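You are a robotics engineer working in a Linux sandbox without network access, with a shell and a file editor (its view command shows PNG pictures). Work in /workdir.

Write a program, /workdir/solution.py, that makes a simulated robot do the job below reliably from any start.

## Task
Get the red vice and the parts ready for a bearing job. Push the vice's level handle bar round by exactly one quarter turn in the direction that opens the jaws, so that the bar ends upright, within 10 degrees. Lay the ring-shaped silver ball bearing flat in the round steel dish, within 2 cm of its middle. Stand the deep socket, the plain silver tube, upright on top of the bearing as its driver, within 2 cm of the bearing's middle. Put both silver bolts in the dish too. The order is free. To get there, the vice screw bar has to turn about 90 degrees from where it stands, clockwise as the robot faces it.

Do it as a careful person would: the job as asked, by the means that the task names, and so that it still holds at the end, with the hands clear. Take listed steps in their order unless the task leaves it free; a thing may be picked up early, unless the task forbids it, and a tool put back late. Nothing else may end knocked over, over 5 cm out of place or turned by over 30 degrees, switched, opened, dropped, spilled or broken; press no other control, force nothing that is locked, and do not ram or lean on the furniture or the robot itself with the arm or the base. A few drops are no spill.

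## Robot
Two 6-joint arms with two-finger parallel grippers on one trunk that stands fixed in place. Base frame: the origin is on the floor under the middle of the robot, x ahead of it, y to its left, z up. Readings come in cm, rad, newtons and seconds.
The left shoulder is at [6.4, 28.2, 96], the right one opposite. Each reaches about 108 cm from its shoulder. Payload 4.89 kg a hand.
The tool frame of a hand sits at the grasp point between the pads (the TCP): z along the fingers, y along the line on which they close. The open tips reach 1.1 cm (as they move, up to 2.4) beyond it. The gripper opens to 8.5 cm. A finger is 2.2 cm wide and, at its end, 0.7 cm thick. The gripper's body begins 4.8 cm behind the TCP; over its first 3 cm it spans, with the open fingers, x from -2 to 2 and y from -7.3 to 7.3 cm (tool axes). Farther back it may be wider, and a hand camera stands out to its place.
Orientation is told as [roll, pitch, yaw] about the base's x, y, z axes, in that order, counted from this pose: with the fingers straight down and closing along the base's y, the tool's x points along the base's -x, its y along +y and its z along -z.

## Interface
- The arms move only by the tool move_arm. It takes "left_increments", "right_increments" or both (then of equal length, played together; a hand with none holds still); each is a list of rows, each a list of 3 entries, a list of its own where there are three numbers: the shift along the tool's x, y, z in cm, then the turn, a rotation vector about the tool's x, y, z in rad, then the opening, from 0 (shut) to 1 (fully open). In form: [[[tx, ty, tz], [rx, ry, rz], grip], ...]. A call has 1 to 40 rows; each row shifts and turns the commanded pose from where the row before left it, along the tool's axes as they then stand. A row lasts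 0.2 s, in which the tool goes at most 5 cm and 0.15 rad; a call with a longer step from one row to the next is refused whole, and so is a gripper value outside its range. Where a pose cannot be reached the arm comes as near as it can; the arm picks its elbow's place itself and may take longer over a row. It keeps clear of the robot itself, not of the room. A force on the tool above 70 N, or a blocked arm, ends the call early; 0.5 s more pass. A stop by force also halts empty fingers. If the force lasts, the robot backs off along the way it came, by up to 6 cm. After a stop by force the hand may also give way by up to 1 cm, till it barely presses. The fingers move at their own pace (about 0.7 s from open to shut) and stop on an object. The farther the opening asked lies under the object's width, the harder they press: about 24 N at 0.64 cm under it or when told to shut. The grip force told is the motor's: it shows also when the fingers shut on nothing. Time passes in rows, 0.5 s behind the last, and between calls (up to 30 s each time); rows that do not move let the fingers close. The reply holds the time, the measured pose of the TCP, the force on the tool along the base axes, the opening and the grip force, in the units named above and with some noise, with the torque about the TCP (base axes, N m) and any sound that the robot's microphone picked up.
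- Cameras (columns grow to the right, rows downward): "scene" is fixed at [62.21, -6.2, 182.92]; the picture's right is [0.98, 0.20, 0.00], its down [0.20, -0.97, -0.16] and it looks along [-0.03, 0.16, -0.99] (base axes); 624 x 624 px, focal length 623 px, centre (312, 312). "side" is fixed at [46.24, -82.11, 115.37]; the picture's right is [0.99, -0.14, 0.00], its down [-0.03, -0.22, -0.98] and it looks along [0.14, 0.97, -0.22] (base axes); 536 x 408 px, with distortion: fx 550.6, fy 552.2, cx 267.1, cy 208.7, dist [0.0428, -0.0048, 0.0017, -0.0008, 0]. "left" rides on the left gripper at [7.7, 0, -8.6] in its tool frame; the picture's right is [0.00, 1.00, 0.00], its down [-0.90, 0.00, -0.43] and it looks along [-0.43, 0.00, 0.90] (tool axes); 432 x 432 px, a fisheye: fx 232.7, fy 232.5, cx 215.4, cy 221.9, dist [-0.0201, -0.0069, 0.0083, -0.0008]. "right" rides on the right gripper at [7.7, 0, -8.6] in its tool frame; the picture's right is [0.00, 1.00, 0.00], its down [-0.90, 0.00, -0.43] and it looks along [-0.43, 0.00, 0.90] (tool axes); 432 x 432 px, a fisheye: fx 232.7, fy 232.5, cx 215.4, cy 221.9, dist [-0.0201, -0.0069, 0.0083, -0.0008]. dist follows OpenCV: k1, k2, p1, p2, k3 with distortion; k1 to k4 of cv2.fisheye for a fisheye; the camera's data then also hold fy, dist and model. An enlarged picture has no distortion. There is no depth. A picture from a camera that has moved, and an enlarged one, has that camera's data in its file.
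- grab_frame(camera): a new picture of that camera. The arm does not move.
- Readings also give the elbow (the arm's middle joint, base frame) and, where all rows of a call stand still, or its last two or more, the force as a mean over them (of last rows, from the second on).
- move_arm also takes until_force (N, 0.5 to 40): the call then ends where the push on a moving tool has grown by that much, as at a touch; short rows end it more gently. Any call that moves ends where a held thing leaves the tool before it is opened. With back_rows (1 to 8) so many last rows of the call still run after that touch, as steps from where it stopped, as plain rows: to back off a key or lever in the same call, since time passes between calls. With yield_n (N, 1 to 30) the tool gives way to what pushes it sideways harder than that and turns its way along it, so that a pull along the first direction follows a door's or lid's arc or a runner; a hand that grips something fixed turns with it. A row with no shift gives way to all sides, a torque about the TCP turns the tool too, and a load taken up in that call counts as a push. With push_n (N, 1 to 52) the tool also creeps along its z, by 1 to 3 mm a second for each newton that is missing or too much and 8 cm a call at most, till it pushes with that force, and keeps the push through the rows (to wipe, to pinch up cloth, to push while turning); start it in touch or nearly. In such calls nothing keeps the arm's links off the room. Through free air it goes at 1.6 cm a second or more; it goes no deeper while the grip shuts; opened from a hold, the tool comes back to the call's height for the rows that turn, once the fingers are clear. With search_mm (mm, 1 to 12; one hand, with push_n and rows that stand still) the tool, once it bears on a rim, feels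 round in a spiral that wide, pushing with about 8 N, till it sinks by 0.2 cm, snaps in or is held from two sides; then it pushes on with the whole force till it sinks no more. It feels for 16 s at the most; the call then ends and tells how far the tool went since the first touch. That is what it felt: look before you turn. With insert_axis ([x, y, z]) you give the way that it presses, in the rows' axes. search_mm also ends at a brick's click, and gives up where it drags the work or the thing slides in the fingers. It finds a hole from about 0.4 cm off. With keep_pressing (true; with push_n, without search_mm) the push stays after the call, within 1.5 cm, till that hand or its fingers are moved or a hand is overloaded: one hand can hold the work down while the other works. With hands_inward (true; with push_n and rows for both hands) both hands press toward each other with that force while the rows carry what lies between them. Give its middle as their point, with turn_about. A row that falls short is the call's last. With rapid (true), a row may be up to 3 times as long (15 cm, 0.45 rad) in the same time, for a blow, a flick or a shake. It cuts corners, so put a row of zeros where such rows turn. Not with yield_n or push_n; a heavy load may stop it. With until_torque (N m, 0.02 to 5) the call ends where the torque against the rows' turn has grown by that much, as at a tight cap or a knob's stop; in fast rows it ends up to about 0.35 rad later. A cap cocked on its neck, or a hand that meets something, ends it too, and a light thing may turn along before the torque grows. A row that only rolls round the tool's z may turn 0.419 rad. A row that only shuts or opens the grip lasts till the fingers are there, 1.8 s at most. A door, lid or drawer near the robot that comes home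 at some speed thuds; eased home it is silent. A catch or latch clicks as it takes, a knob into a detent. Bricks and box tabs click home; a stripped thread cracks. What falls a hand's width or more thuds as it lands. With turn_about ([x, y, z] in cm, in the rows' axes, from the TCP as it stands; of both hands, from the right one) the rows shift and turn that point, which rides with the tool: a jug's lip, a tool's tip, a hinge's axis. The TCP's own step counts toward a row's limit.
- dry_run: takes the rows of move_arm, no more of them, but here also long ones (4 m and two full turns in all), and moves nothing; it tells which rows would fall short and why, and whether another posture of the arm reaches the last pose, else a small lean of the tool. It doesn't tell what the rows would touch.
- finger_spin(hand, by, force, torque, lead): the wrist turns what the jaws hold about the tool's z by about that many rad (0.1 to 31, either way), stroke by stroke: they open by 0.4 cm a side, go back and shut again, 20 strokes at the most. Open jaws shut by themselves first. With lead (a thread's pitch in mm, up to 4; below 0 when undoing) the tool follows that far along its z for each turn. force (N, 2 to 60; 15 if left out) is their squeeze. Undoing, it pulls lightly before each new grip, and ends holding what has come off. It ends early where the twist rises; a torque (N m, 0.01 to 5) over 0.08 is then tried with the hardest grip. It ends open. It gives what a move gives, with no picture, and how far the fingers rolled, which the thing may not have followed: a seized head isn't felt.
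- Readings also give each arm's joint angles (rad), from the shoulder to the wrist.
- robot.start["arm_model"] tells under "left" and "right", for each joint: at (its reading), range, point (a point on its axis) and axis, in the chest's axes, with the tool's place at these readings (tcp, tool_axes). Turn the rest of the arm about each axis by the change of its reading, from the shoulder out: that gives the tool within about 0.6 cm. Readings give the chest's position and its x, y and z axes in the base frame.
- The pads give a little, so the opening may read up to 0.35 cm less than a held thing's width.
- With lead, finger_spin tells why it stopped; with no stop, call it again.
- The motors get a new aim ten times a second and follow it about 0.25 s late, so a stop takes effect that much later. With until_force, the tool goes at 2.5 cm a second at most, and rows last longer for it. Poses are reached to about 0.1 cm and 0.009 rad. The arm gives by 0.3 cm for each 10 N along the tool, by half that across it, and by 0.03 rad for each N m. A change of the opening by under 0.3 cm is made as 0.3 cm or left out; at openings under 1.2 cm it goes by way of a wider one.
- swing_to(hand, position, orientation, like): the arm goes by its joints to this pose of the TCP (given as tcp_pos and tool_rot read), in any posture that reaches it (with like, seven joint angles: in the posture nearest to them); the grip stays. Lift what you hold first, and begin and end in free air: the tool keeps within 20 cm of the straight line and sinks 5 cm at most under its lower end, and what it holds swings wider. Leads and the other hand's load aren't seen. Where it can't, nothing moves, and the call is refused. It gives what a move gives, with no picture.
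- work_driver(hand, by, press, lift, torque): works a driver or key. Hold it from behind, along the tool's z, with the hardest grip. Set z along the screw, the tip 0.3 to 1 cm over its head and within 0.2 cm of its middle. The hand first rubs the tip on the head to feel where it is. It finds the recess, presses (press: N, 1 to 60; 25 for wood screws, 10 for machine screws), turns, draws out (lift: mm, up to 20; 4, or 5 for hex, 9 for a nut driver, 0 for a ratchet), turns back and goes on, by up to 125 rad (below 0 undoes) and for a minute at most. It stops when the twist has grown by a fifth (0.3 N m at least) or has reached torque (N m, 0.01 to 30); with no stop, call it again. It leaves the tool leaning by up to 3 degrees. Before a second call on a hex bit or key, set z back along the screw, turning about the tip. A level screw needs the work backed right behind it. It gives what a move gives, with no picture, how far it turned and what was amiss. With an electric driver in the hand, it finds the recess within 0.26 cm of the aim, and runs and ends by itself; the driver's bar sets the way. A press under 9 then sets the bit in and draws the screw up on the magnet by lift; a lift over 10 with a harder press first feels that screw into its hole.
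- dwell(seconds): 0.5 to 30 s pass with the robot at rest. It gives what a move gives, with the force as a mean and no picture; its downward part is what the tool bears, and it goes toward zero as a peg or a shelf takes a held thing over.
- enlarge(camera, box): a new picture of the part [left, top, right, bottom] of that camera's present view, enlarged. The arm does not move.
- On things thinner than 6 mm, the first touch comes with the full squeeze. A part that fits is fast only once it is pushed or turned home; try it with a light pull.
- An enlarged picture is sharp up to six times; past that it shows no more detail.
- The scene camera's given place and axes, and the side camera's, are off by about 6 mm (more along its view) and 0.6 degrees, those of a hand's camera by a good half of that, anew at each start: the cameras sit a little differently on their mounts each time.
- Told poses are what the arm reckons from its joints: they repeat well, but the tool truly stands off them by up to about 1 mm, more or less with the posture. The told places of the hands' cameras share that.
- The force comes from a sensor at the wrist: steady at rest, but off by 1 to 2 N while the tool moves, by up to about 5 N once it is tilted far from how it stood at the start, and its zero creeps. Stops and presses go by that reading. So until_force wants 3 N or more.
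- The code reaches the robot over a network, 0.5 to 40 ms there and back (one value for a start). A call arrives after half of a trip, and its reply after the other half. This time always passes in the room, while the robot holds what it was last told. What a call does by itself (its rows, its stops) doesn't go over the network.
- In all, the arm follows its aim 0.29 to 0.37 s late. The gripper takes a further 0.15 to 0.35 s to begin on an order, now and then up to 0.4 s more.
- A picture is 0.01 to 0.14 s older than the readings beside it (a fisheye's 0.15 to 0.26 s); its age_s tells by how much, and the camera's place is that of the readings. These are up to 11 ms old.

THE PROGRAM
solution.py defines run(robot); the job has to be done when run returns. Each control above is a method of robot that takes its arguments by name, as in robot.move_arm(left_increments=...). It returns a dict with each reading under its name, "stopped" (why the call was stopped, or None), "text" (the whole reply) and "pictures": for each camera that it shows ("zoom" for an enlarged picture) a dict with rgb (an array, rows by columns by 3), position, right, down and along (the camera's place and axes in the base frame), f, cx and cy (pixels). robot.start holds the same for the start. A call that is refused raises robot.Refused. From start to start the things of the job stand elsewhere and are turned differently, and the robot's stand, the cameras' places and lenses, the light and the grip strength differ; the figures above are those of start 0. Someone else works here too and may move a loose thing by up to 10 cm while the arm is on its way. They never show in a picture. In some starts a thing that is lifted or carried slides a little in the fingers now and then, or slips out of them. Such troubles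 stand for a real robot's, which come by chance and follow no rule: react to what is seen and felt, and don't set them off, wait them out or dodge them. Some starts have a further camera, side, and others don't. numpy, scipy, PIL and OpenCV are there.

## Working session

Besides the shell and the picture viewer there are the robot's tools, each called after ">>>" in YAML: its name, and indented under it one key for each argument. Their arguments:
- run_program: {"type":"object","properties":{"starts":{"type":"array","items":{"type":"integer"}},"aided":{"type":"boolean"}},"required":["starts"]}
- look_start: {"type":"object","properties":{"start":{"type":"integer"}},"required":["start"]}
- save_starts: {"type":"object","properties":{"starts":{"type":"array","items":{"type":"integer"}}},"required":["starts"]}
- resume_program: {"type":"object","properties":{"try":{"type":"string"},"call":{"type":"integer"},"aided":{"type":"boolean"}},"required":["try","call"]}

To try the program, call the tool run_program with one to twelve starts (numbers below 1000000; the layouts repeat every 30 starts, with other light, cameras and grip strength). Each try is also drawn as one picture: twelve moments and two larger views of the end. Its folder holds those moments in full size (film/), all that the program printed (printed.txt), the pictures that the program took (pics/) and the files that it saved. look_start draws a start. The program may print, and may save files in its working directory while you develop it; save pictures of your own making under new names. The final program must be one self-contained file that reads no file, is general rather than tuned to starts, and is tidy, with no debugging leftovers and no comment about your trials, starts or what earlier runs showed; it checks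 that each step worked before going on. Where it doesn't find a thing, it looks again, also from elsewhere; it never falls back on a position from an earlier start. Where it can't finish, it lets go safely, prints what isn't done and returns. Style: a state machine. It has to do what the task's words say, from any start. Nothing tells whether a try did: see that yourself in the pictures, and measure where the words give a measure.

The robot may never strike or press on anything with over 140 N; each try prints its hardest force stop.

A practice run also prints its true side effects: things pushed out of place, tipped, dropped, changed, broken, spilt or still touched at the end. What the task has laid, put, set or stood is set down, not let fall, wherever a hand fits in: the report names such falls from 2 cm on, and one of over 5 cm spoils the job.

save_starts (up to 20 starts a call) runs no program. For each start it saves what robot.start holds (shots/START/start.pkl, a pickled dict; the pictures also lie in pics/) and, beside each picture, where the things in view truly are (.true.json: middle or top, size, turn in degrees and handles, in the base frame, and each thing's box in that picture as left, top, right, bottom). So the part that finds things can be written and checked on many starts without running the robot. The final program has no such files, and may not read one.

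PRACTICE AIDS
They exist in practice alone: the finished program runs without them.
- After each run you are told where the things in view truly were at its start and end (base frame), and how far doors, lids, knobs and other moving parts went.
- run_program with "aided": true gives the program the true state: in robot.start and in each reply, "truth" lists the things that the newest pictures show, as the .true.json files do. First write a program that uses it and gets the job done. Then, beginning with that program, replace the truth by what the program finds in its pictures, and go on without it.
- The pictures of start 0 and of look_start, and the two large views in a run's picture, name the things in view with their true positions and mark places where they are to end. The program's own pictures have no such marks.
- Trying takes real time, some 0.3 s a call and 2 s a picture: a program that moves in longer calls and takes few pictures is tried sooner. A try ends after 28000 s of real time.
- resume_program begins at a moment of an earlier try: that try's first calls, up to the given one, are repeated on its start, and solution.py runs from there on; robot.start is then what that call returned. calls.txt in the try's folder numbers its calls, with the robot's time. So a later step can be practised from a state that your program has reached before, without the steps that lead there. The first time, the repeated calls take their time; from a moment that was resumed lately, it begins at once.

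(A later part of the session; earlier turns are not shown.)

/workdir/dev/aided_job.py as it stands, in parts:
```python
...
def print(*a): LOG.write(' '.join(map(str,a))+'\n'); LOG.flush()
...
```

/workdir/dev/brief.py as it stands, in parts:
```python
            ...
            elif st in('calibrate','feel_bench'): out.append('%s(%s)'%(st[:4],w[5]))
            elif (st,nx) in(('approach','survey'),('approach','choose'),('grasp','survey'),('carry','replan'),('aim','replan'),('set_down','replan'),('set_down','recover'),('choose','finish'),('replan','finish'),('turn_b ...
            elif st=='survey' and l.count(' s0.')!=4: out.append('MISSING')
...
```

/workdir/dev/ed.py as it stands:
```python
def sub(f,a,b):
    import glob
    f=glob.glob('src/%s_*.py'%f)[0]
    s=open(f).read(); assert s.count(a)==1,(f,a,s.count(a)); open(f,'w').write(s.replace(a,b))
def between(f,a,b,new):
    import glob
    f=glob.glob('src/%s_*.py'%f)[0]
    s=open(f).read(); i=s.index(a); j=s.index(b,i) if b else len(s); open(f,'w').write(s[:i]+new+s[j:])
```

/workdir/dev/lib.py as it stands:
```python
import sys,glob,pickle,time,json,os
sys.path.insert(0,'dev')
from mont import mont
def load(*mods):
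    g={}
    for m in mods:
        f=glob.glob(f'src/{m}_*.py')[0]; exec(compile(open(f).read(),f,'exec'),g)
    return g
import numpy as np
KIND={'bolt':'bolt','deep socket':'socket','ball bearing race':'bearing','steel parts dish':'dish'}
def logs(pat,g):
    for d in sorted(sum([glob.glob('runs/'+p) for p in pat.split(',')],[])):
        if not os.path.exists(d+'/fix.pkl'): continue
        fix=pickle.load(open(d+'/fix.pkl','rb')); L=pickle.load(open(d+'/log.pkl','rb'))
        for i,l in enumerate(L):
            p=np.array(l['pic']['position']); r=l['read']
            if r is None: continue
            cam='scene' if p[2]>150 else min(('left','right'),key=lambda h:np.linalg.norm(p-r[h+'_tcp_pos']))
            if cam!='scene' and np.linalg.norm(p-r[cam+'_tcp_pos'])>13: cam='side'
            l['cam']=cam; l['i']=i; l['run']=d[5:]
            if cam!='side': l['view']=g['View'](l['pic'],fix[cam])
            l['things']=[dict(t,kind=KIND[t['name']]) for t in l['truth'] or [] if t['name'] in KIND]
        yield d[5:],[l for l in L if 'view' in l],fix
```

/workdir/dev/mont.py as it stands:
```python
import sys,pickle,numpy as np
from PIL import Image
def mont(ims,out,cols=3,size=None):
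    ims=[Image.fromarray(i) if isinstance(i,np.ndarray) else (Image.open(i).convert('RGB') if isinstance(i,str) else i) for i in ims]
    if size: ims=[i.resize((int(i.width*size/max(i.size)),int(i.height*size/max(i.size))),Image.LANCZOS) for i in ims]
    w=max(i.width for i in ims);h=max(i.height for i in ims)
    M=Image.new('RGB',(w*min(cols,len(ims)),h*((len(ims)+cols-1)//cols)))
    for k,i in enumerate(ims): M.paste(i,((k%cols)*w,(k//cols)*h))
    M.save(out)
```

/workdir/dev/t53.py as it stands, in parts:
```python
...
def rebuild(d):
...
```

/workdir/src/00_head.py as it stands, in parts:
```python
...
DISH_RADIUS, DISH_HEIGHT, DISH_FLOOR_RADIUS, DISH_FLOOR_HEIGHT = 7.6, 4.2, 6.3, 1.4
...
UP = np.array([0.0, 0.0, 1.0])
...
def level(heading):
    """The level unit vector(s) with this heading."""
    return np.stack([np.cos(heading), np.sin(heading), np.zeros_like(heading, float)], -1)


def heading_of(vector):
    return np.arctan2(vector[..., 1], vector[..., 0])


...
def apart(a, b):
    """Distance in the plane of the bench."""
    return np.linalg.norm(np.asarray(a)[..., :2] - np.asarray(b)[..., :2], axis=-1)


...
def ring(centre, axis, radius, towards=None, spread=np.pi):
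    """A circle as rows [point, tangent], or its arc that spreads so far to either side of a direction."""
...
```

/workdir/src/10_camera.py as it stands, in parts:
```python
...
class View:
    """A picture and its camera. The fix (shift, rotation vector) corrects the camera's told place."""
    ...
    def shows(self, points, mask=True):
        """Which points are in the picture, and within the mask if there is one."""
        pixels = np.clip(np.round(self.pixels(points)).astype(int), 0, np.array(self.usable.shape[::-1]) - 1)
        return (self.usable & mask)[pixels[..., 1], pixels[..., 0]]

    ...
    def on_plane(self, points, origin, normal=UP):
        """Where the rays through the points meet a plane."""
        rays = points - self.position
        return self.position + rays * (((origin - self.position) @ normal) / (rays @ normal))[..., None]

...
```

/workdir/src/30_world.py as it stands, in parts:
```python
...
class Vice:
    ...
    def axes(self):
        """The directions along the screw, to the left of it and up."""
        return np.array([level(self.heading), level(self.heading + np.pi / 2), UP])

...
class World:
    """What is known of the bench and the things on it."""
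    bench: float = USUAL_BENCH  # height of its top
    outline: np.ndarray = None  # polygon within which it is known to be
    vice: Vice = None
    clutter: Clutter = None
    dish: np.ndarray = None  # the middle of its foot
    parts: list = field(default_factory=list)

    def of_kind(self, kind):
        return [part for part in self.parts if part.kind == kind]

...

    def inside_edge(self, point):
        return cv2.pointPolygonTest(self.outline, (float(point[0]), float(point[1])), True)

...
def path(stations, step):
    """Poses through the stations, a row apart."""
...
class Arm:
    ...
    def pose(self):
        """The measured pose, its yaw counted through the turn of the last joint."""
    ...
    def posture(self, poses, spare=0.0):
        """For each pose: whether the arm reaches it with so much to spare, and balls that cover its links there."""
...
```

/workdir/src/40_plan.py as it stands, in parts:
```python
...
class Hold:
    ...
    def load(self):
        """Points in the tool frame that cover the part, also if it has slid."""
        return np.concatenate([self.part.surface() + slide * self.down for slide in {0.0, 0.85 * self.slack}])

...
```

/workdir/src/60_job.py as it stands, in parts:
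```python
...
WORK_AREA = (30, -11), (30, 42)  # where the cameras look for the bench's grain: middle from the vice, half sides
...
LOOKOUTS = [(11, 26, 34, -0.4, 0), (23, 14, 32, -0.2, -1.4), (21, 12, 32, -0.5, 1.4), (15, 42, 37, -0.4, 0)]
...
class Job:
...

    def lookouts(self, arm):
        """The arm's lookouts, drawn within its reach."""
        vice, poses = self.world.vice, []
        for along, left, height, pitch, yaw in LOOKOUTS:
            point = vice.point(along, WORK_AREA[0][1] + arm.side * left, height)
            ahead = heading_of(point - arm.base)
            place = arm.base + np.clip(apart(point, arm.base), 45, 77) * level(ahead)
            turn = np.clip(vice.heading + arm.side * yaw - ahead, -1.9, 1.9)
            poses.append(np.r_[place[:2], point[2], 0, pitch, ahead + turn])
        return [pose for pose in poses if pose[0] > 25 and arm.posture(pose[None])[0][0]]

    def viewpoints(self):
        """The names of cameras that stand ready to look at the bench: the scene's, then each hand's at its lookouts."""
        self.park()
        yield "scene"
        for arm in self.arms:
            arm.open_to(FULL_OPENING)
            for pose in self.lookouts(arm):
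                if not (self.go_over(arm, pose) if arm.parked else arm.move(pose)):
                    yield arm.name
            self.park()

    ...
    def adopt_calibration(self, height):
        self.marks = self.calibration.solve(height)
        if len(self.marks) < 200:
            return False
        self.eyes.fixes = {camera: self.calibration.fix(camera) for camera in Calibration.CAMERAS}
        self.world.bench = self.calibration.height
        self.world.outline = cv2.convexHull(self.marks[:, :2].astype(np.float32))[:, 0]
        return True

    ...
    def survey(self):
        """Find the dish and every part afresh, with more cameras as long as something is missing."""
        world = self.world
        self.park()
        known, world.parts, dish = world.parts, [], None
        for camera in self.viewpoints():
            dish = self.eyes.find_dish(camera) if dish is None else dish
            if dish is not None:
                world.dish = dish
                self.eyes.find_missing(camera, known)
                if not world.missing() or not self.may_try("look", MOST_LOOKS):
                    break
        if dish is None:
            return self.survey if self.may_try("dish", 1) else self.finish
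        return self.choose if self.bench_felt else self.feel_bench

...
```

```bash
cd /workdir; python dev/brief.py '025_*'; grep -v '^      pic' runs/025_start52/log.txt | cut -c1-260; python dev/t53.py '025_*'
```

```text
locate>calibrate [0 cpu 1] vice[51.7, -25.7, 84.6] h-46.0 a0.0 s0.48 parks [[50.0, 41.99, 126.0, 0.0, 0.0, 0.0], [32.0, -63.91, 126.0, 0.0, 0.0, -0.7]]
calibrate>map_bench [45 cpu 8] bench 80.12 marks 2723
map_bench>survey [45 cpu 12] vice[50.75, -26.75, 84.72] h-45.0 a0.0 s0.49 dish [89.51, -41.57, 80.12]
survey>feel_bench [45 cpu 21] dish[89.51, -41.57] bolt[63.86, -58.67, 80.97] h113 s0.52 socket[58.61, -64.72, 83.12] h0 s0.71 bearing[48.8, -61.72, 80.72] h0 s0.69 bolt[36.54, -58.12, 80.97] h-47 s0.51
    stop right stopped in row 20 (right hand): TOUCH; the commanded pose now lies on  err [0.07, -0.06, 1.36] w 0.0 F [0.6, 0.0, 1.4]
feel_bench>map_bench [82 cpu 23] bench 79.98 marks 2728
map_bench>turn_bar [87 cpu 24] vice[50.65, -26.8, 84.58] h-45.0 a0.0 s0.50 dish [89.46, -41.57, 79.98]
turn_bar>turn_bar [115 cpu 25] 
turn_bar>survey [122 cpu 26] 
survey>choose [128 cpu 30] dish[89.46, -41.57] bolt[63.86, -58.72, 80.83] h113 s0.52 socket[58.56, -64.72, 82.98] h0 s0.78 bearing[48.8, -61.77, 80.58] h0 s0.74 bolt[36.54, -58.12, 80.83] h-47 s0.59
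choose>approach [128 cpu 38] right bolt[63.86, -58.72, 80.83] h113 s0.52 DISH [63.8, -58.57, 82.71, 0.0, -0.09, -1.17] open 2.7 -> [86.68, -42.98, 84.19, -0.21, -0.09, -1.05] cost 1.4
approach>grasp [147 cpu 38] bolt[63.91, -58.62, 80.83] h113 s0.50 | truth g race[48.9, -61.8, 80.6] y-136 t0 s dish[89.6, -41.6, 82.1] y-148 t0 socket[58.7, -64.8, 83.0] y19 t0 bolt[63.9, -58.7, 80.9] y-68 t0 bolt[36.7, -58.2, 80.9] y133 t0
grasp>carry [156 cpu 38] w 0.97
carry>aim [160 cpu 38] 
aim>set_down [160 cpu 38] bolt[63.91, -58.62, 80.83] h113 s0.50 | truth g race[48.9, -61.8, 80.6] y-136 t0 s dish[89.6, -41.6, 82.1] y-148 t0 socket[58.7, -64.8, 83.0] y19 t0 bolt[86.5, -43.5, 86.0] y-62 t11 bolt[36.7, -58.2, 80.9] y133 t0
    stop right stopped in row 16 (right hand): TOUCH; the commanded pose now lies on  err [0.03, -0.01, 0.84] w 0.97 F [-0.5, 0.3, 1.9]
set_down>survey [172 cpu 38] 
survey>choose [178 cpu 42] dish[89.46, -41.57] bolt[86.31, -43.42, 82.23] h117 s0.51 socket[58.61, -64.72, 82.98] h0 s0.78 bearing[48.8, -61.77, 80.58] h0 s0.75 bolt[36.54, -58.12, 80.83] h-47 s0.59
choose>approach [178 cpu 44] right bolt[36.54, -58.12, 80.83] h-47 s0.59 DISH [36.65, -58.24, 82.71, 0.0, 0.09, -0.82] open 2.7 -> [92.23, -40.16, 84.19, 0.21, 0.09, -1.05] cost 1.3
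approach>grasp [190 cpu 44] bolt[36.54, -58.07, 80.83] h-44 s0.54 | truth g race[48.9, -61.8, 80.6] y-136 t0 s dish[89.6, -41.6, 82.1] y-148 t0 socket[58.7, -64.8, 83.0] y19 t0 bolt[86.4, -43.4, 82.3] y-62 t0 bolt[36.7, -58.2, 80.9] y133 t0
grasp>carry [199 cpu 44] w 0.97
carry>aim [207 cpu 44] 
aim>set_down [207 cpu 44] bolt[36.54, -58.07, 80.83] h-44 s0.54 | truth g race[48.9, -61.8, 80.6] y-136 t0 s dish[89.6, -41.6, 82.1] y-148 t0 socket[58.7, -64.8, 83.0] y19 t0 bolt[86.4, -43.4, 82.3] y-62 t0 bolt[92.6, -39.9, 85.9] y118 t11
    stop right stopped in row 19 (right hand): TOUCH; the commanded pose now lies on  err [-0.03, -0.0, 0.75] w 0.97 F [1.0, -0.7, 0.5]
set_down>survey [219 cpu 44] 
survey>choose [293 cpu 93] dish[89.46, -41.57] bolt[86.31, -43.42, 82.23] h117 s0.52 socket[58.61, -64.72, 82.98] h0 s0.78 bearing[48.8, -61.77, 80.58] h0 s0.75 bolt[26.99, -51.23, 80.83] h0 s0.29
choose>approach [293 cpu 96] right bolt[26.99, -51.23, 80.83] h0 s0.29 DISH [27.99, -51.4, 82.99, 0.07, 0.44, 0.0] open 2.7 -> [92.62, -40.61, 84.4, -0.31, 0.44, 1.57] cost 3.8
approach>survey [311 cpu 96] bolt[26.99, -51.23, 80.83] h0 s0.29 | truth g race[48.9, -61.8, 80.6] y-136 t0 s dish[89.6, -41.6, 82.1] y-148 t0 socket[58.7, -64.8, 83.0] y19 t0 bolt[86.4, -43.4, 82.3] y-62 t0 bolt[92.9, -39.8, 82.3] y119 t0
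survey>choose [376 cpu 141] dish[89.46, -41.57] bolt[86.31, -43.42, 82.23] h117 s0.52 socket[58.61, -64.72, 82.98] h0 s0.78 bearing[48.8, -61.77, 80.58] h0 s0.75 bolt[40.65, -47.23, 80.83] h-140 s0.29
choose>approach [376 cpu 145] right bolt[40.65, -47.23, 80.83] h-140 s0.29 DISH [40.78, -47.13, 82.71, 0.0, 0.09, 0.7] open 2.7 -> [92.23, -40.16, 84.19, 0.21, 0.09, -1.05] cost 1.4
approach>survey [395 cpu 145] bolt[40.65, -47.23, 80.83] h-140 s0.29 | truth g race[48.9, -61.8, 80.6] y-136 t0 s dish[89.6, -41.6, 82.1] y-148 t0 socket[58.7, -64.8, 83.0] y19 t0 bolt[86.4, -43.4, 82.3] y-62 t0 bolt[92.9, -39.8, 82.3] y119 t0
survey>choose [461 cpu 192] dish[89.46, -41.57] bolt[86.31, -43.42, 82.23] h117 s0.52 socket[58.61, -64.72, 82.98] h0 s0.78 bearing[48.8, -61.77, 80.58] h0 s0.75 bolt[27.32, -58.53, 80.83] h-137 s0.28
choose>approach [461 cpu 194] right bolt[27.32, -58.53, 80.83] h-137 s0.28 DISH [28.32, -58.33, 83.2, 0.21, 0.35, 0.75] open 2.7 -> [92.16, -42.41, 84.54, 0.31, 0.35, -1.57] cost 5.1
approach>survey [479 cpu 194] bolt[27.32, -58.53, 80.83] h-137 s0.28 | truth g race[48.9, -61.8, 80.6] y-136 t0 s dish[89.6, -41.6, 82.1] y-148 t0 socket[58.7, -64.8, 83.0] y19 t0 bolt[86.4, -43.4, 82.3] y-62 t0 bolt[92.9, -39.8, 82.3] y119 t0
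survey>choose [544 cpu 237] dish[89.46, -41.57] bolt[86.36, -43.42, 82.23] h117 s0.51 socket[58.56, -64.72, 82.98] h0 s0.78 bearing[48.8, -61.72, 80.58] h0 s0.75 bolt[40.53, -47.07, 80.83] h-140 s0.28
choose>approach [544 cpu 238] right bolt[40.53, -47.07, 80.83] h-140 s0.28 DISH [40.66, -46.96, 82.71, 0.0, -0.09, -2.44] open 2.7 -> [92.06, -39.88, 84.19, 0.21, -0.09, -1.05] cost 1.6
approach>grasp [559 cpu 238] bolt[40.53, -47.07, 80.83] h-140 s0.28 | truth g race[48.9, -61.8, 80.6] y-136 t0 s dish[89.6, -41.6, 82.1] y-148 t0 socket[58.7, -64.8, 83.0] y19 t0 bolt[86.4, -43.4, 82.3] y-62 t0 bolt[92.9, -39.8, 82.3] y119 t0
grasp>survey [570 cpu 238] w 2.68
survey>choose [658 cpu 294] dish[89.46, -41.57] bolt[86.31, -43.42, 82.23] h117 s0.52 socket[58.61, -64.72, 82.98] h0 s0.78 bearing[48.8, -61.77, 80.58] h0 s0.75 bolt[43.2, -43.23, 80.83] h40 s0.34
choose>approach [658 cpu 297] right bolt[43.2, -43.23, 80.83] h40 s0.34 DISH [43.2, -43.23, 82.63, 0.0, 0.0, 0.7] open 2.7 -> [91.67, -39.36, 84.11, 0.21, 0.0, -0.79] cost 1.3
approach>survey [677 cpu 297] bolt[43.2, -43.23, 80.83] h40 s0.34 | truth g race[48.9, -61.8, 80.6] y-136 t0 s dish[89.6, -41.6, 82.1] y-148 t0 socket[58.7, -64.8, 83.0] y19 t0 bolt[86.4, -43.4, 82.3] y-62 t0 bolt[92.9, -39.8, 82.3] y119 t0
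survey>choose [744 cpu 344] dish[89.46, -41.57] bolt[86.31, -43.42, 82.23] h117 s0.52 socket[58.61, -64.72, 82.98] h0 s0.78 bearing[48.8, -61.77, 80.58] h0 s0.75 bolt[40.53, -47.23, 80.83] h-143 s0.29
choose>approach [744 cpu 347] right bolt[40.53, -47.23, 80.83] h-143 s0.29 DISH [40.41, -47.72, 83.04, 0.14, -0.17, 0.65] open 2.7 -> [91.89, -39.72, 84.41, 0.21, -0.17, -1.05] cost 2.5
approach>grasp [761 cpu 347] bolt[40.53, -47.23, 80.83] h-143 s0.29 | truth g race[48.9, -61.8, 80.6] y-136 t0 s dish[89.6, -41.6, 82.1] y-148 t0 socket[58.7, -64.8, 83.0] y19 t0 bolt[86.4, -43.4, 82.3] y-62 t0 bolt[92.9, -39.8, 82.3] y119 t0
grasp>survey [773 cpu 347] w 2.68
survey>choose [827 cpu 386] dish[89.46, -41.57] bolt[86.31, -43.42, 82.23] h117 s0.51 socket[58.61, -64.72, 82.98] h0 s0.78 bearing[48.8, -61.77, 80.58] h0 s0.75
choose>approach [827 cpu 386] right bearing[48.8, -61.77, 80.58] h0 s0.75 DISH [48.8, -61.77, 82.44, 0.0, 0.0, -0.52] open 5.7 -> [89.46, -41.57, 83.84, 0.0, 0.0, 0.26] cost 0.4
approach>grasp [841 cpu 386] bearing[48.8, -61.62, 80.58] h0 s0.62 | truth g race[48.9, -61.8, 80.6] y-136 t0 s dish[89.6, -41.6, 82.1] y-148 t0 socket[58.7, -64.8, 83.0] y19 t0 bolt[86.4, -43.4, 82.3] y-62 t0 bolt[92.9, -39.8, 82.3] y119 t0
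grasp>carry [850 cpu 386] w 3.92
carry>aim [857 cpu 386] 
aim>set_down [857 cpu 387] bearing[48.8, -61.62, 80.58] h0 s0.62 | truth g race[89.6, -41.3, 85.9] y-90 t1 s dish[89.6, -41.6, 82.1] y-148 t0 socket[58.7, -64.8, 83.0] y19 t0 bolt[86.4, -43.4, 82.3] y-62 t0 bolt[92.9, -39.8, 82.3] y119 t0
    stop right stopped in row 17 (right hand): TOUCH; the commanded pose now lies on  err [-0.01, 0.01, 0.86] w 3.92 F [0.7, 0.2, 1.0]
set_down>survey [869 cpu 387] 
survey>choose [876 cpu 409] dish[89.46, -41.57] bearing[89.46, -41.42, 81.98] h0 s0.80 bolt[86.31, -43.42, 82.23] h117 s0.53 socket[58.61, -64.72, 82.98] h0 s0.78
choose>approach [876 cpu 409] right socket[58.61, -64.72, 82.98] h0 s0.78 DISH [58.61, -64.72, 84.58, 0.0, 0.0, -0.52] open 4.2 -> [89.46, -41.42, 87.18, 0.0, 0.0, -0.52] cost 0.0
approach>grasp [905 cpu 409] socket[58.56, -64.62, 82.98] h0 s0.80 | truth g race[89.6, -41.5, 82.0] y-90 t0 s dish[89.6, -41.6, 82.1] y-148 t0 socket[58.7, -64.8, 83.0] y19 t0 bolt[86.4, -43.4, 82.3] y-62 t0 bolt[92.9, -39.8, 82.3] y119 t0
grasp>carry [914 cpu 409] w 2.49
carry>aim [920 cpu 409] 
aim>set_down [920 cpu 410] socket[58.56, -64.62, 82.98] h0 s0.80 | truth g race[89.6, -41.5, 82.0] y-90 t0 s dish[89.6, -41.6, 82.1] y-148 t0 socket[89.7, -41.3, 90.4] y20 t0 bolt[86.4, -43.4, 82.3] y-62 t0 bolt[92.9, -39.8, 82.3] y119 t0
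    stop right stopped in row 7 (right hand): TOUCH; the commanded pose now lies on t err [-0.04, 0.04, 0.84] w 2.49 F [0.8, 0.9, 1.1]
set_down>survey [938 cpu 410] 
survey>choose [944 cpu 432] dish[89.51, -41.62] bearing[89.46, -41.44, 81.98] h0 s0.53 socket[89.51, -41.34, 85.58] h0 s0.78 bolt[86.31, -43.47, 82.23] h119 s0.52
choose>survey [944 cpu 432] 
survey>choose [944 cpu 453] dish[89.51, -41.62] bearing[89.46, -41.44, 81.98] h0 s0.53 socket[89.51, -41.34, 85.58] h0 s0.78 bolt[86.31, -43.47, 82.23] h119 s0.53
choose>survey [944 cpu 453] 
survey>choose [944 cpu 474] dish[89.51, -41.62] bearing[89.46, -41.44, 81.98] h0 s0.53 socket[89.51, -41.34, 85.58] h0 s0.78 bolt[86.31, -43.42, 82.23] h119 s0.53
choose>finish [944 cpu 474] 
finish>None [944 cpu 474] 
runs/025_start52 3.5s 2728
runs/025_start53 2.2s 7309Traceback (most recent call last):
  File "/workdir/dev/brief.py", line 12, in <module>
    if st in('choose','replan') and nx!='finish': out.append('| %s%s %s %s %s'%('RE'*(st=='replan'),w[4][0],re.match(r'[a-z~]+',w[5]).group(),'DISH' if 'DISH' in l else 'bench',w[-1]))
                                                                                                    ~^^^
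IndexError: list index out of range
```

View /workdir/runs/025_start53/film.png

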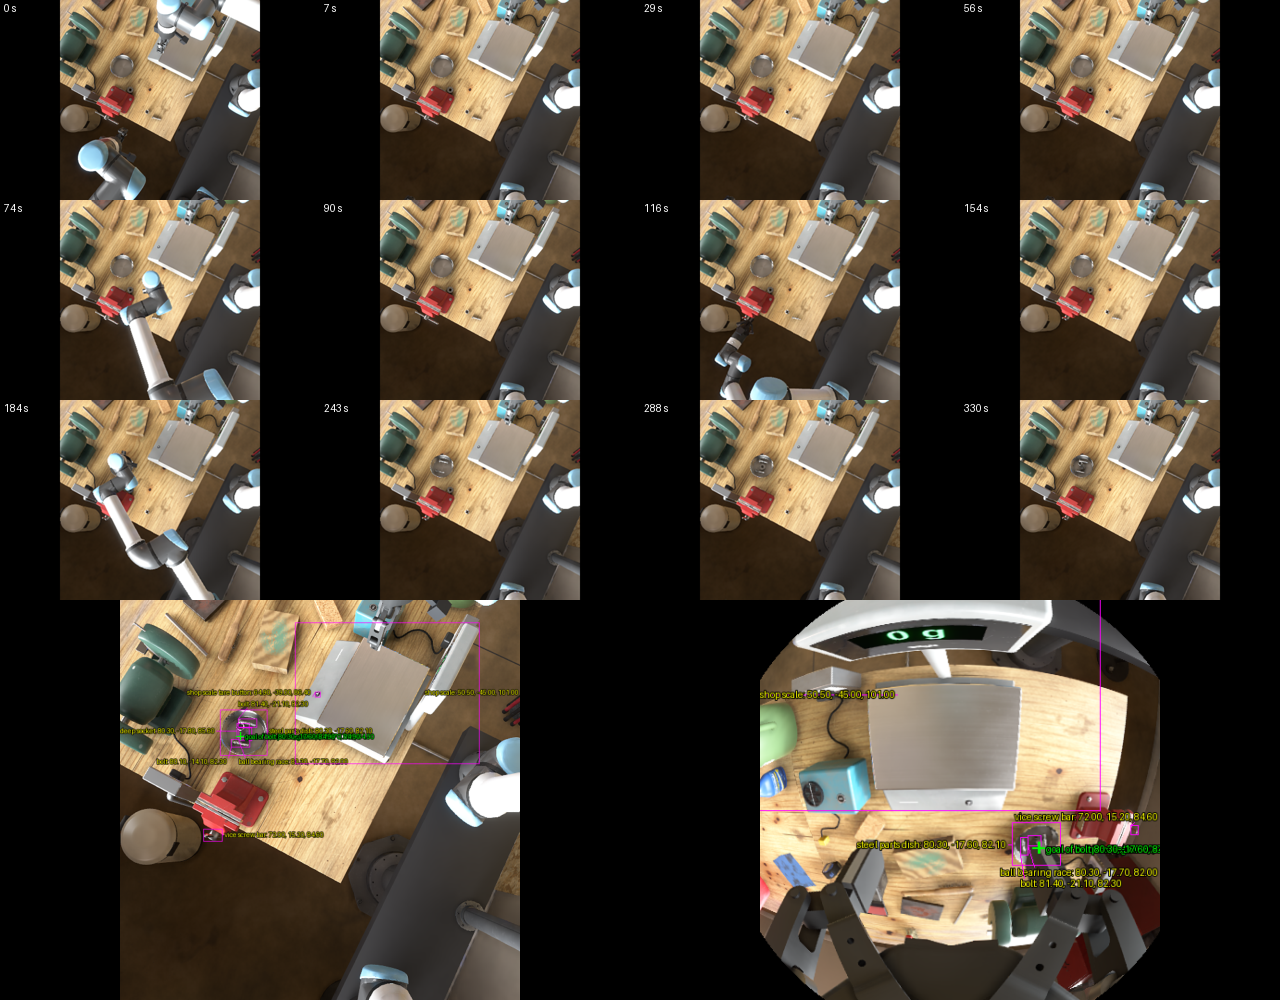

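View /tmp/a.png

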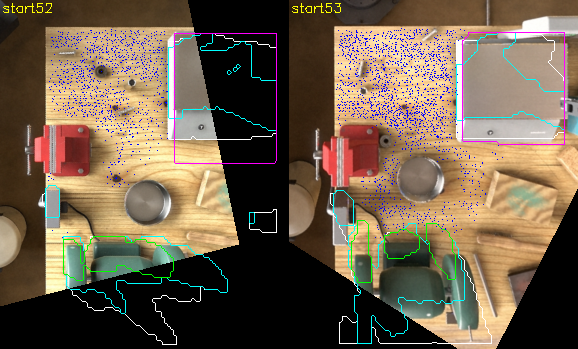

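```bash
cd /workdir; awk '/^set_down>survey \[219/{f=1} f{print; n++} n>14{exit}' runs/025_start52/log.txt | cut -c1-200; python - <<'E'
import sys; sys.path.insert(0,'dev')
from t53 import *
w,views,W,_=rebuild('runs/025_start52')
print(w.inside_edge([92.9,-39.8]),w.inside_edge(w.dish))
from PIL import Image
mont([cv2.resize(v.rgb,(400,400)) for v in views],'/tmp/a.png',3)
print([c for c,_ in W['shots']])
E
grep -v '^      pic' runs/025_start53/log.txt | cut -c1-200 | grep -v truth
```

```text
set_down>survey [219 cpu 44] 
      pic49 rough dish[89.46, -41.57, 79.98] s0.66
      pic49 fine dish[89.46, -41.57, 79.98] s0.68
      pic50 fine bearing[93.01, -40.07, 81.98] h0 s0.19
      pic50 fine bearing[84.51, -39.82, 81.98] h0 s0.18
      pic50 fine socket[94.61, -42.67, 84.38] h0 s0.23
      pic50 fine socket[92.61, -42.07, 84.38] h0 s0.24
      pic50 fine bolt[92.61, -39.82, 82.23] h-59 s0.61
      pic50 fine bolt[86.31, -43.42, 82.23] h117 s0.52
      pic51 fine bearing[58.31, -66.02, 80.58] h0 s0.23
      pic51 fine socket[58.61, -64.72, 82.98] h0 s0.78
      pic52 fine bearing[48.8, -61.77, 80.58] h0 s0.75
      pic70 fine bolt[56.03, -51.03, 80.83] h47 s0.19
      pic70 fine bolt[50.4, -45.08, 80.83] h-163 s0.14
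      pic70 fine bolt[46.95, -45.33, 80.83] h-40 s0.14
-11.090345801590715 -7.551419062587711
['scene', 'left', 'left', 'left', 'right', 'right', 'right', 'right']
locate>calibrate [0 cpu 1] vice[71.85, 13.55, 84.6] h-90.0 a0.0 s0.62 parks [[49.99, 42.0, 126.0, 0.0, 0.0, 0.0], [49.99, -42.0, 126.0, 0.0, 0.0, 0.0]]
calibrate>map_bench [44 cpu 11] bench 79.90 marks 7307
map_bench>survey [44 cpu 14] vice[72.1, 15.15, 84.5] h-90.0 a0.0 s0.63 dish [80.22, -17.71, 79.9]
survey>feel_bench [44 cpu 23] dish[80.22, -17.71] bearing[68.63, -6.93, 80.5] h0 s0.75 socket[51.71, 0.66, 82.9] h0 s0.72 bolt[45.06, 1.51, 80.75] h13 s0.52 bolt[34.09, -20.78, 80.75] h-127 s0.46
    stop left stopped in row 19 (left hand): TOUCH; the commanded pose now lies on t err [0.07, -0.01, 1.51] w 0.0 F [0.2, 0.0, 0.9]
feel_bench>map_bench [83 cpu 24] bench 79.92 marks 7309
map_bench>turn_bar [90 cpu 25] vice[72.1, 15.15, 84.52] h-90.0 a0.0 s0.60 dish [80.22, -17.71, 79.92]
turn_bar>turn_bar [118 cpu 26] 
turn_bar>survey [125 cpu 27] 
survey>choose [131 cpu 32] dish[80.22, -17.71] bearing[68.63, -6.93, 80.52] h0 s0.71 socket[51.71, 0.66, 82.92] h0 s0.72 bolt[45.06, 1.56, 80.77] h13 s0.54 bolt[33.64, -21.33, 80.77] h-127 s0.59
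choose>approach [131 cpu 48] left bolt[45.06, 1.56, 80.77] h13 s0.54 DISH [44.73, 1.48, 82.72, 0.0, -0.17, 0.23] open 2.7 -> [80.65, -20.58, 84.29, -0.31, -0.17, 0.26] cost 1.8
grasp>carry [167 cpu 48] w 0.95
carry>aim [174 cpu 48] 
    stop left stopped in row 20 (left hand): TOUCH; the commanded pose now lies on t err [-0.03, -0.06, 0.71] w 0.95 F [0.3, 0.2, 1.9]
set_down>survey [186 cpu 48] 
survey>choose [192 cpu 52] dish[80.22, -17.71] bolt[81.32, -21.21, 82.17] h13 s0.57 bearing[68.63, -6.93, 80.52] h0 s0.71 socket[51.71, 0.66, 82.92] h0 s0.72 bolt[33.69, -21.33, 80.77] h-127 s0.60
choose>approach [192 cpu 57] left bolt[33.69, -21.33, 80.77] h-127 s0.60 DISH [34.13, -20.74, 82.79, 0.0, -0.35, -2.22] open 2.7 -> [79.43, -14.53, 84.18, 0.1, -0.35, 0.26] cost 2.9
grasp>carry [218 cpu 58] w 0.95
carry>aim [224 cpu 58] 
    stop left stopped in row 17 (left hand): TOUCH; the commanded pose now lies on t err [-0.0, -0.01, 0.92] w 0.95 F [0.1, -0.2, 1.6]
set_down>survey [236 cpu 58] 
survey>choose [242 cpu 59] dish[80.22, -17.71] bolt[81.32, -21.21, 82.17] h13 s0.58 bolt[80.02, -14.21, 82.17] h13 s0.51 bearing[68.63, -6.93, 80.52] h0 s0.71 socket[51.71, 0.66, 82.92] h0 s0.72
choose>approach [242 cpu 60] left bearing[68.63, -6.93, 80.52] h0 s0.71 DISH [68.63, -7.48, 82.59, 0.0, -0.26, 1.57] open 5.7 -> [80.07, -17.17, 83.99, 0.0, -0.26, -1.31] cost 1.9
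grasp>carry [262 cpu 60] w 3.95
carry>aim [269 cpu 60] 
    stop left stopped in row 17 (left hand): TOUCH; the commanded pose now lies on t err [-0.01, 0.05, 0.95] w 3.95 F [-0.3, 0.1, 1.4]
set_down>survey [280 cpu 61] 
survey>choose [286 cpu 62] dish[80.22, -17.71] bearing[80.27, -17.86, 81.92] h0 s0.63 bolt[81.32, -21.21, 82.17] h13 s0.60 bolt[80.02, -14.21, 82.17] h13 s0.52 socket[51.71, 0.66, 82.92] h0 s0.73
choose>approach [286 cpu 62] left socket[51.71, 0.66, 82.92] h0 s0.73 DISH [51.52, 0.85, 84.44, 0.0, -0.26, -0.79] open 4.2 -> [80.07, -17.66, 87.04, 0.0, -0.26, -0.79] cost 0.6
grasp>carry [304 cpu 63] w 2.32
carry>aim [309 cpu 63] 
    stop left stopped in row 30 (left hand): TOUCH; the commanded pose now lies on t err [0.12, -0.08, 2.57] w 2.32 F [0.5, -0.7, 1.5]
set_down>survey [323 cpu 63] 
survey>choose [329 cpu 64] dish[80.22, -17.71] bearing[80.24, -17.81, 81.92] h0 s0.44 socket[80.19, -17.86, 85.52] h0 s0.81 bolt[80.02, -14.21, 82.17] h13 s0.54 bolt[81.37, -21.31, 82.17] h13 s0.48
choose>finish [329 cpu 64] 
finish>None [329 cpu 64] 
```

View /tmp/a.png

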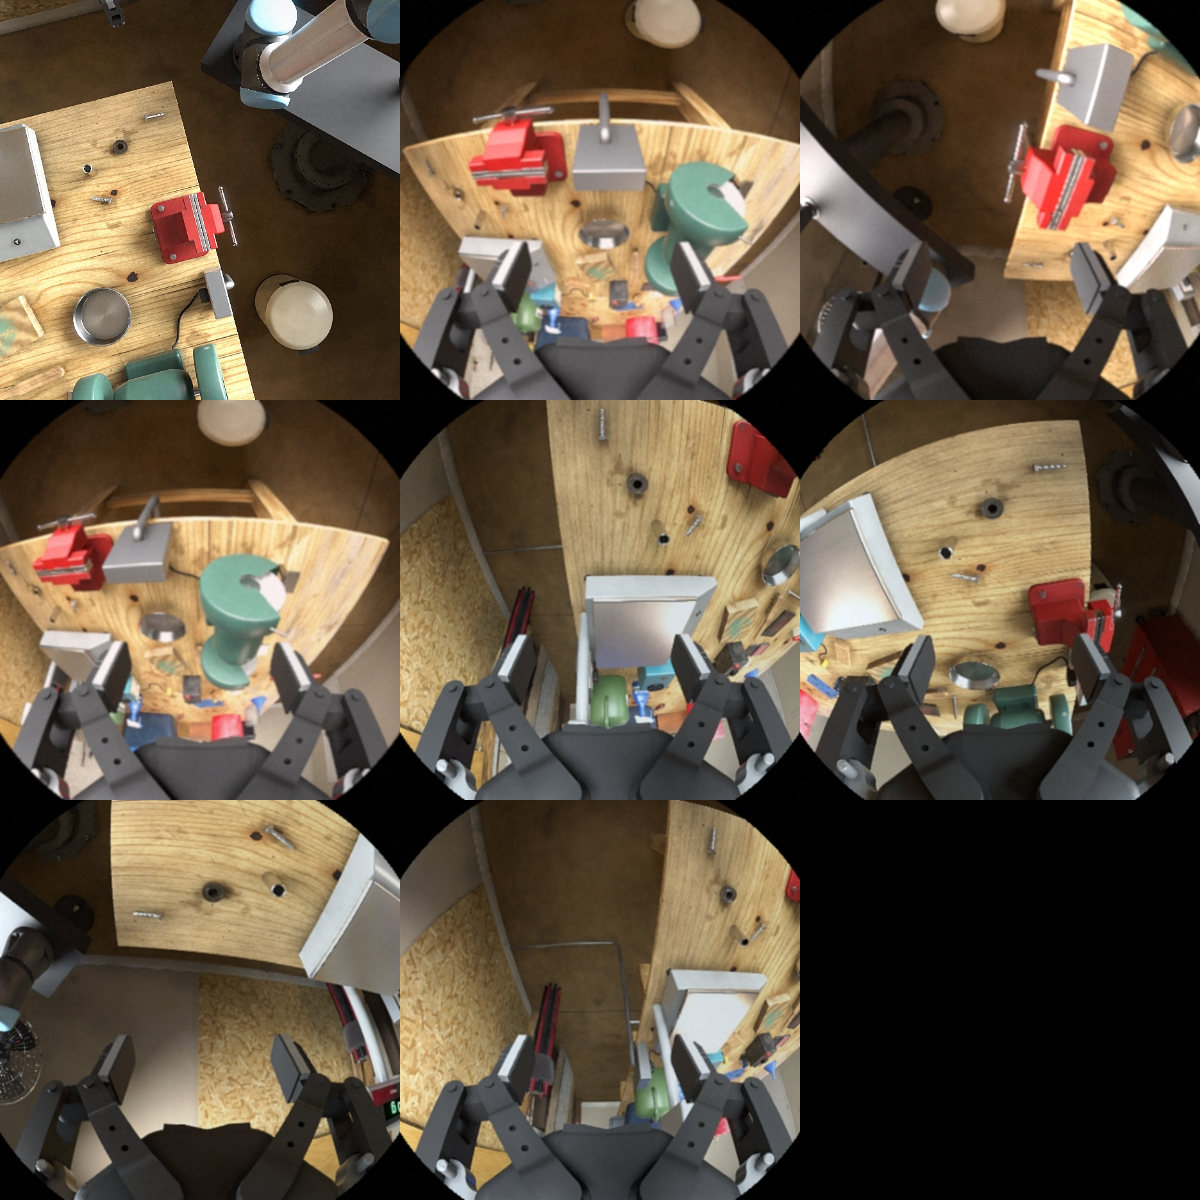

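```bash
cd /workdir; cat > /tmp/e.py <<'E'
import sys; sys.path.insert(0,'dev')
from ed import *
between('60','    def lookouts(self','    def viewpoints','''    def lookouts(self, arm):
        """The arm's own lookouts, drawn within its reach, and those of the other arm that are near it."""
        vice, poses = self.world.vice, []
        for side, (along, left, height, pitch, yaw) in product((arm.side, -arm.side), LOOKOUTS):
            point = vice.point(along, WORK_AREA[0][1] + side * left, height)
            out, ahead = apart(point, arm.base), heading_of(point - arm.base)
            if side == arm.side or out < 67:
                place = arm.base + np.clip(out, 45, 77) * level(ahead)
                turn = np.clip(vice.heading + side * yaw - ahead, -1.9, 1.9)
                poses.append(np.r_[place[:2], point[2], 0, pitch, ahead + turn])
        return [pose for pose in poses if pose[0] > 25 and arm.posture(pose[None])[0][0]]

''')
sub('30','''    def inside_edge(self, point):''','''    def extend_outline(self, points):
        self.outline = cv2.convexHull(np.float32(np.r_[self.outline, points[:, :2]]))[:, 0]

    def inside_edge(self, point):''')
sub('30','''    outline: np.ndarray = None  # polygon within which it is known to be''','''    outline: np.ndarray = field(default_factory=lambda: np.zeros((0, 2)))  # polygon within which it is known to be''')
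sub('60','''        self.world.outline = cv2.convexHull(self.marks[:, :2].astype(np.float32))[:, 0]
''','''        self.world.extend_outline(self.marks)
''')
sub('60','''                world.dish = dish
                self.eyes''','''                world.dish = dish
                world.extend_outline(ring(dish, UP, DISH_FLOOR_RADIUS))
                self.eyes''')
s=open('dev/brief.py').read().replace("and nx!='finish'","and nx in('approach','carry')").replace("('choose','finish'),","('choose','finish'),('choose','survey'),"); open('dev/brief.py','w').write(s)
E
python /tmp/e.py; python - <<'E'
import sys; sys.path.insert(0,'dev')
from lib import *
import cv2
from PIL import Image
ims=[]
for n in (113,267,96,152,197,304,785,60):
    f=glob.glob('runs/022_start24/pics/%03d_*.png'%n)
    if f:
        im=cv2.resize(np.array(Image.open(f[0]).convert('RGB')),(440,440)); cv2.putText(im,str(n),(5,20),0,.6,(255,255,0),2); ims.append(im)
mont(ims,'/tmp/a.png',4)
E
ls runs/*/pics.pkl | wc -l; du -sh runs; df -h . | tail -1
```

```text
88
19G	runs
/dev/vda        252G   20G   62G  25% /
```

View /tmp/a.png

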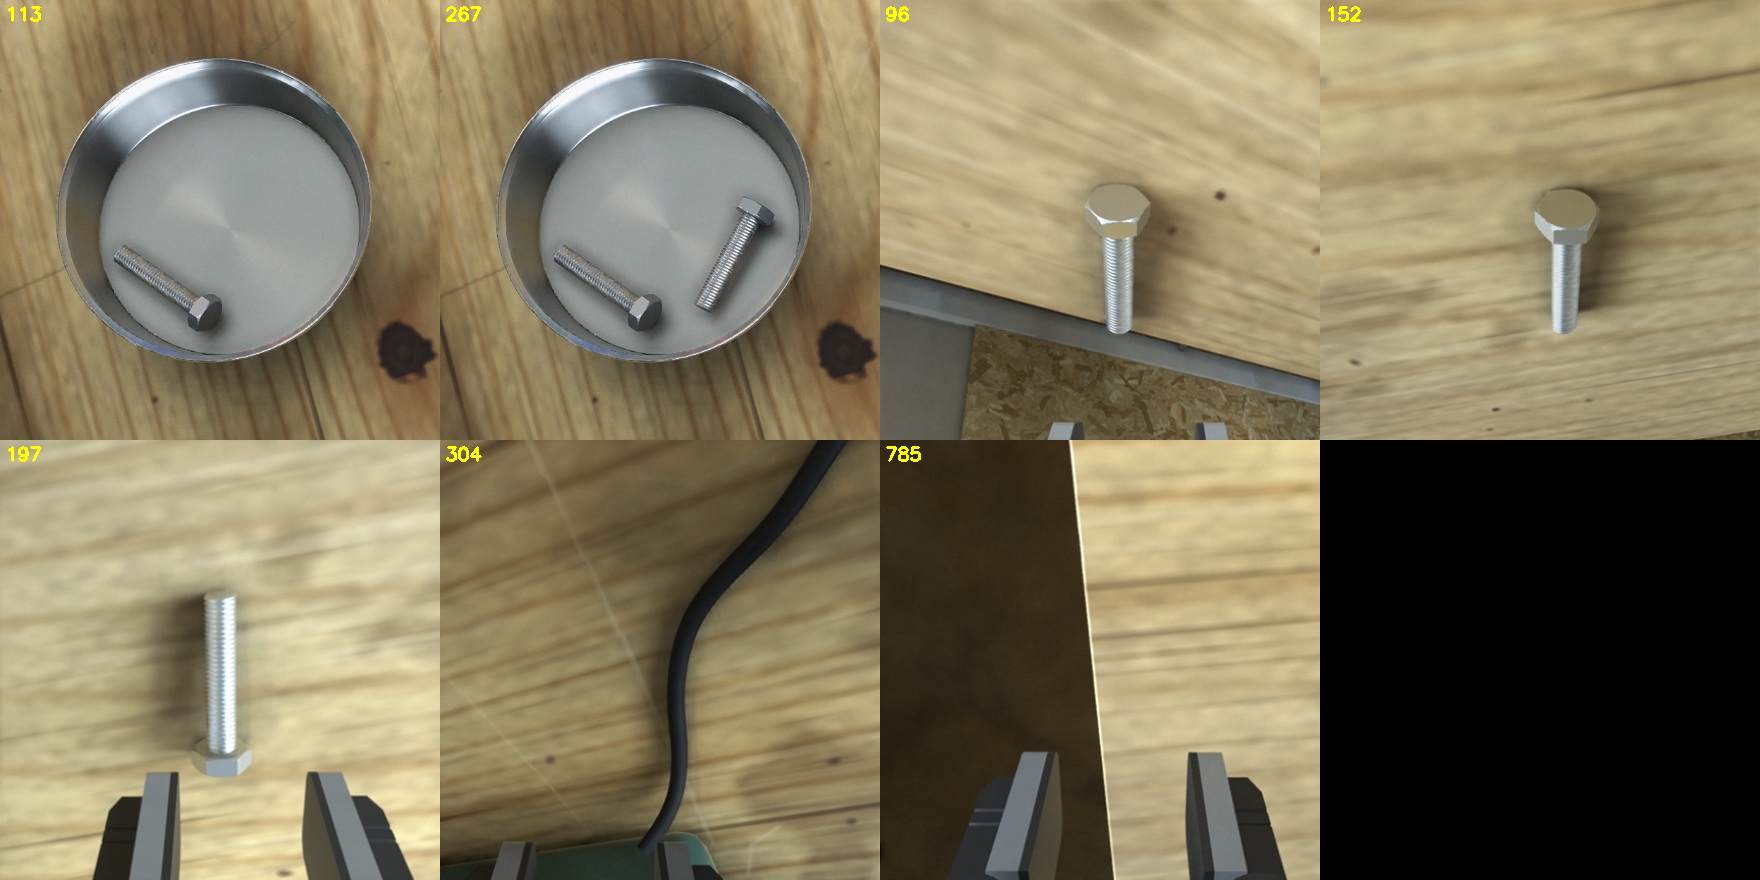

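```bash
cd /workdir; cat > dev/mkbolts.py <<'E'
import sys; sys.path.insert(0,'dev')
from env import *
rng=np.random.default_rng(0); D=[]
for f in sorted(glob.glob('runs/*/pics.pkl')):
    P=pickle.load(open(f,'rb')); seen=set()
    for i,p in enumerate(P):
        if not p.get('truth') or p['name'].startswith(('calib','locate','find_vice','map_b','turn_bar')) or max(p['pic']['rgb'].shape[:2])==0: continue
        if p['pic'].get('model')=='fisheye' or (p['cam']=='scene' and p['pic']['f']<900): continue
        v=View(p['pic'],p['fix']); things=[t for t in p['truth'] if t['name'] in KIND]
        bolts=[t for t in things if t['name']=='bolt' and t['centre'][2]<82.6 and t['tilt']<5 and v.shows(np.array(t['centre'])+np.array([[3,3,0],[-3,-3,0],[3,-3,0],[-3,3,0]])).all()]
        key=(p['name'],tuple(np.round(p['pic']['position'])),tuple(tuple(np.round(t['centre'])) for t in bolts),tuple(np.round(v.on_plane(v.position+v.axes[2],80*UP)/3)),round(p['pic']['cx']/40),round(p['pic']['cy']/40))
        if key in seen: continue
        seen.add(key)
        D.append(dict(run=f.split('/')[1],i=i,name=p['name'],pic=p['pic'],fix=p['fix'],bolts=bolts,things=things))
    print(f,len(D),flush=True)
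pos=[d for d in D if d['bolts']]; neg=[d for d in D if not d['bolts']]
print(Counter(d['name'] for d in pos),Counter(d['name'] for d in neg))
def pick(L,n):
    out=[]
    for name in set(d['name'] for d in L):
        M=[d for d in L if d['name']==name]; out+=[M[i] for i in rng.permutation(len(M))[:n*(2 if name=='survey_scene' else 1)]]
    return out
pickle.dump(pick(pos,130)+pick([d for d in neg if d['name'].startswith('survey')],130),open('/tmp/bolts.pkl','wb'))
E
python dev/mkbolts.py | tail -4; ls -la /tmp/bolts.pkl; ls runs/022_start24/pics | head -3; cat runs/022_start24/pics/113_*.json
```

```text
runs/021_start99/pics.pkl 2508
runs/025_start52/pics.pkl 2646
runs/025_start53/pics.pkl 2667
Counter({'survey_scene': 561, 'approach_left': 155, 'survey_left': 130, 'aim_left': 128, 'approach_right': 49, 'tiles_scene': 36, 'aim_right': 23, 'survey_right': 10, 'lying_right': 6, 'standing_right': 4}) Counter({'survey_scene': 818, 'approach_left': 201, 'survey_left': 192, 'tiles_scene': 119, 'survey_right': 69, 'approach_right': 60, 'aim_left': 45, 'lying_right': 24, 'aim_right': 11, 'standing_scene': 10, 'lying_scene': 10, 'standing_right': 6})
-rw-r--r-- 1 agent agent 1031098285 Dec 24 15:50 /tmp/bolts.pkl
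000_left.json
000_left.png
000_right.json
{"position": [47.08, 9.4, 193.47], "right": [-0.2903, -0.9569, 0.0], "down": [-0.9487, 0.2878, -0.1312], "along": [0.1256, -0.0381, -0.9914], "f": 3420.4, "cx": 1221.1, "cy": 949.4, "age_s": 0.079}
```

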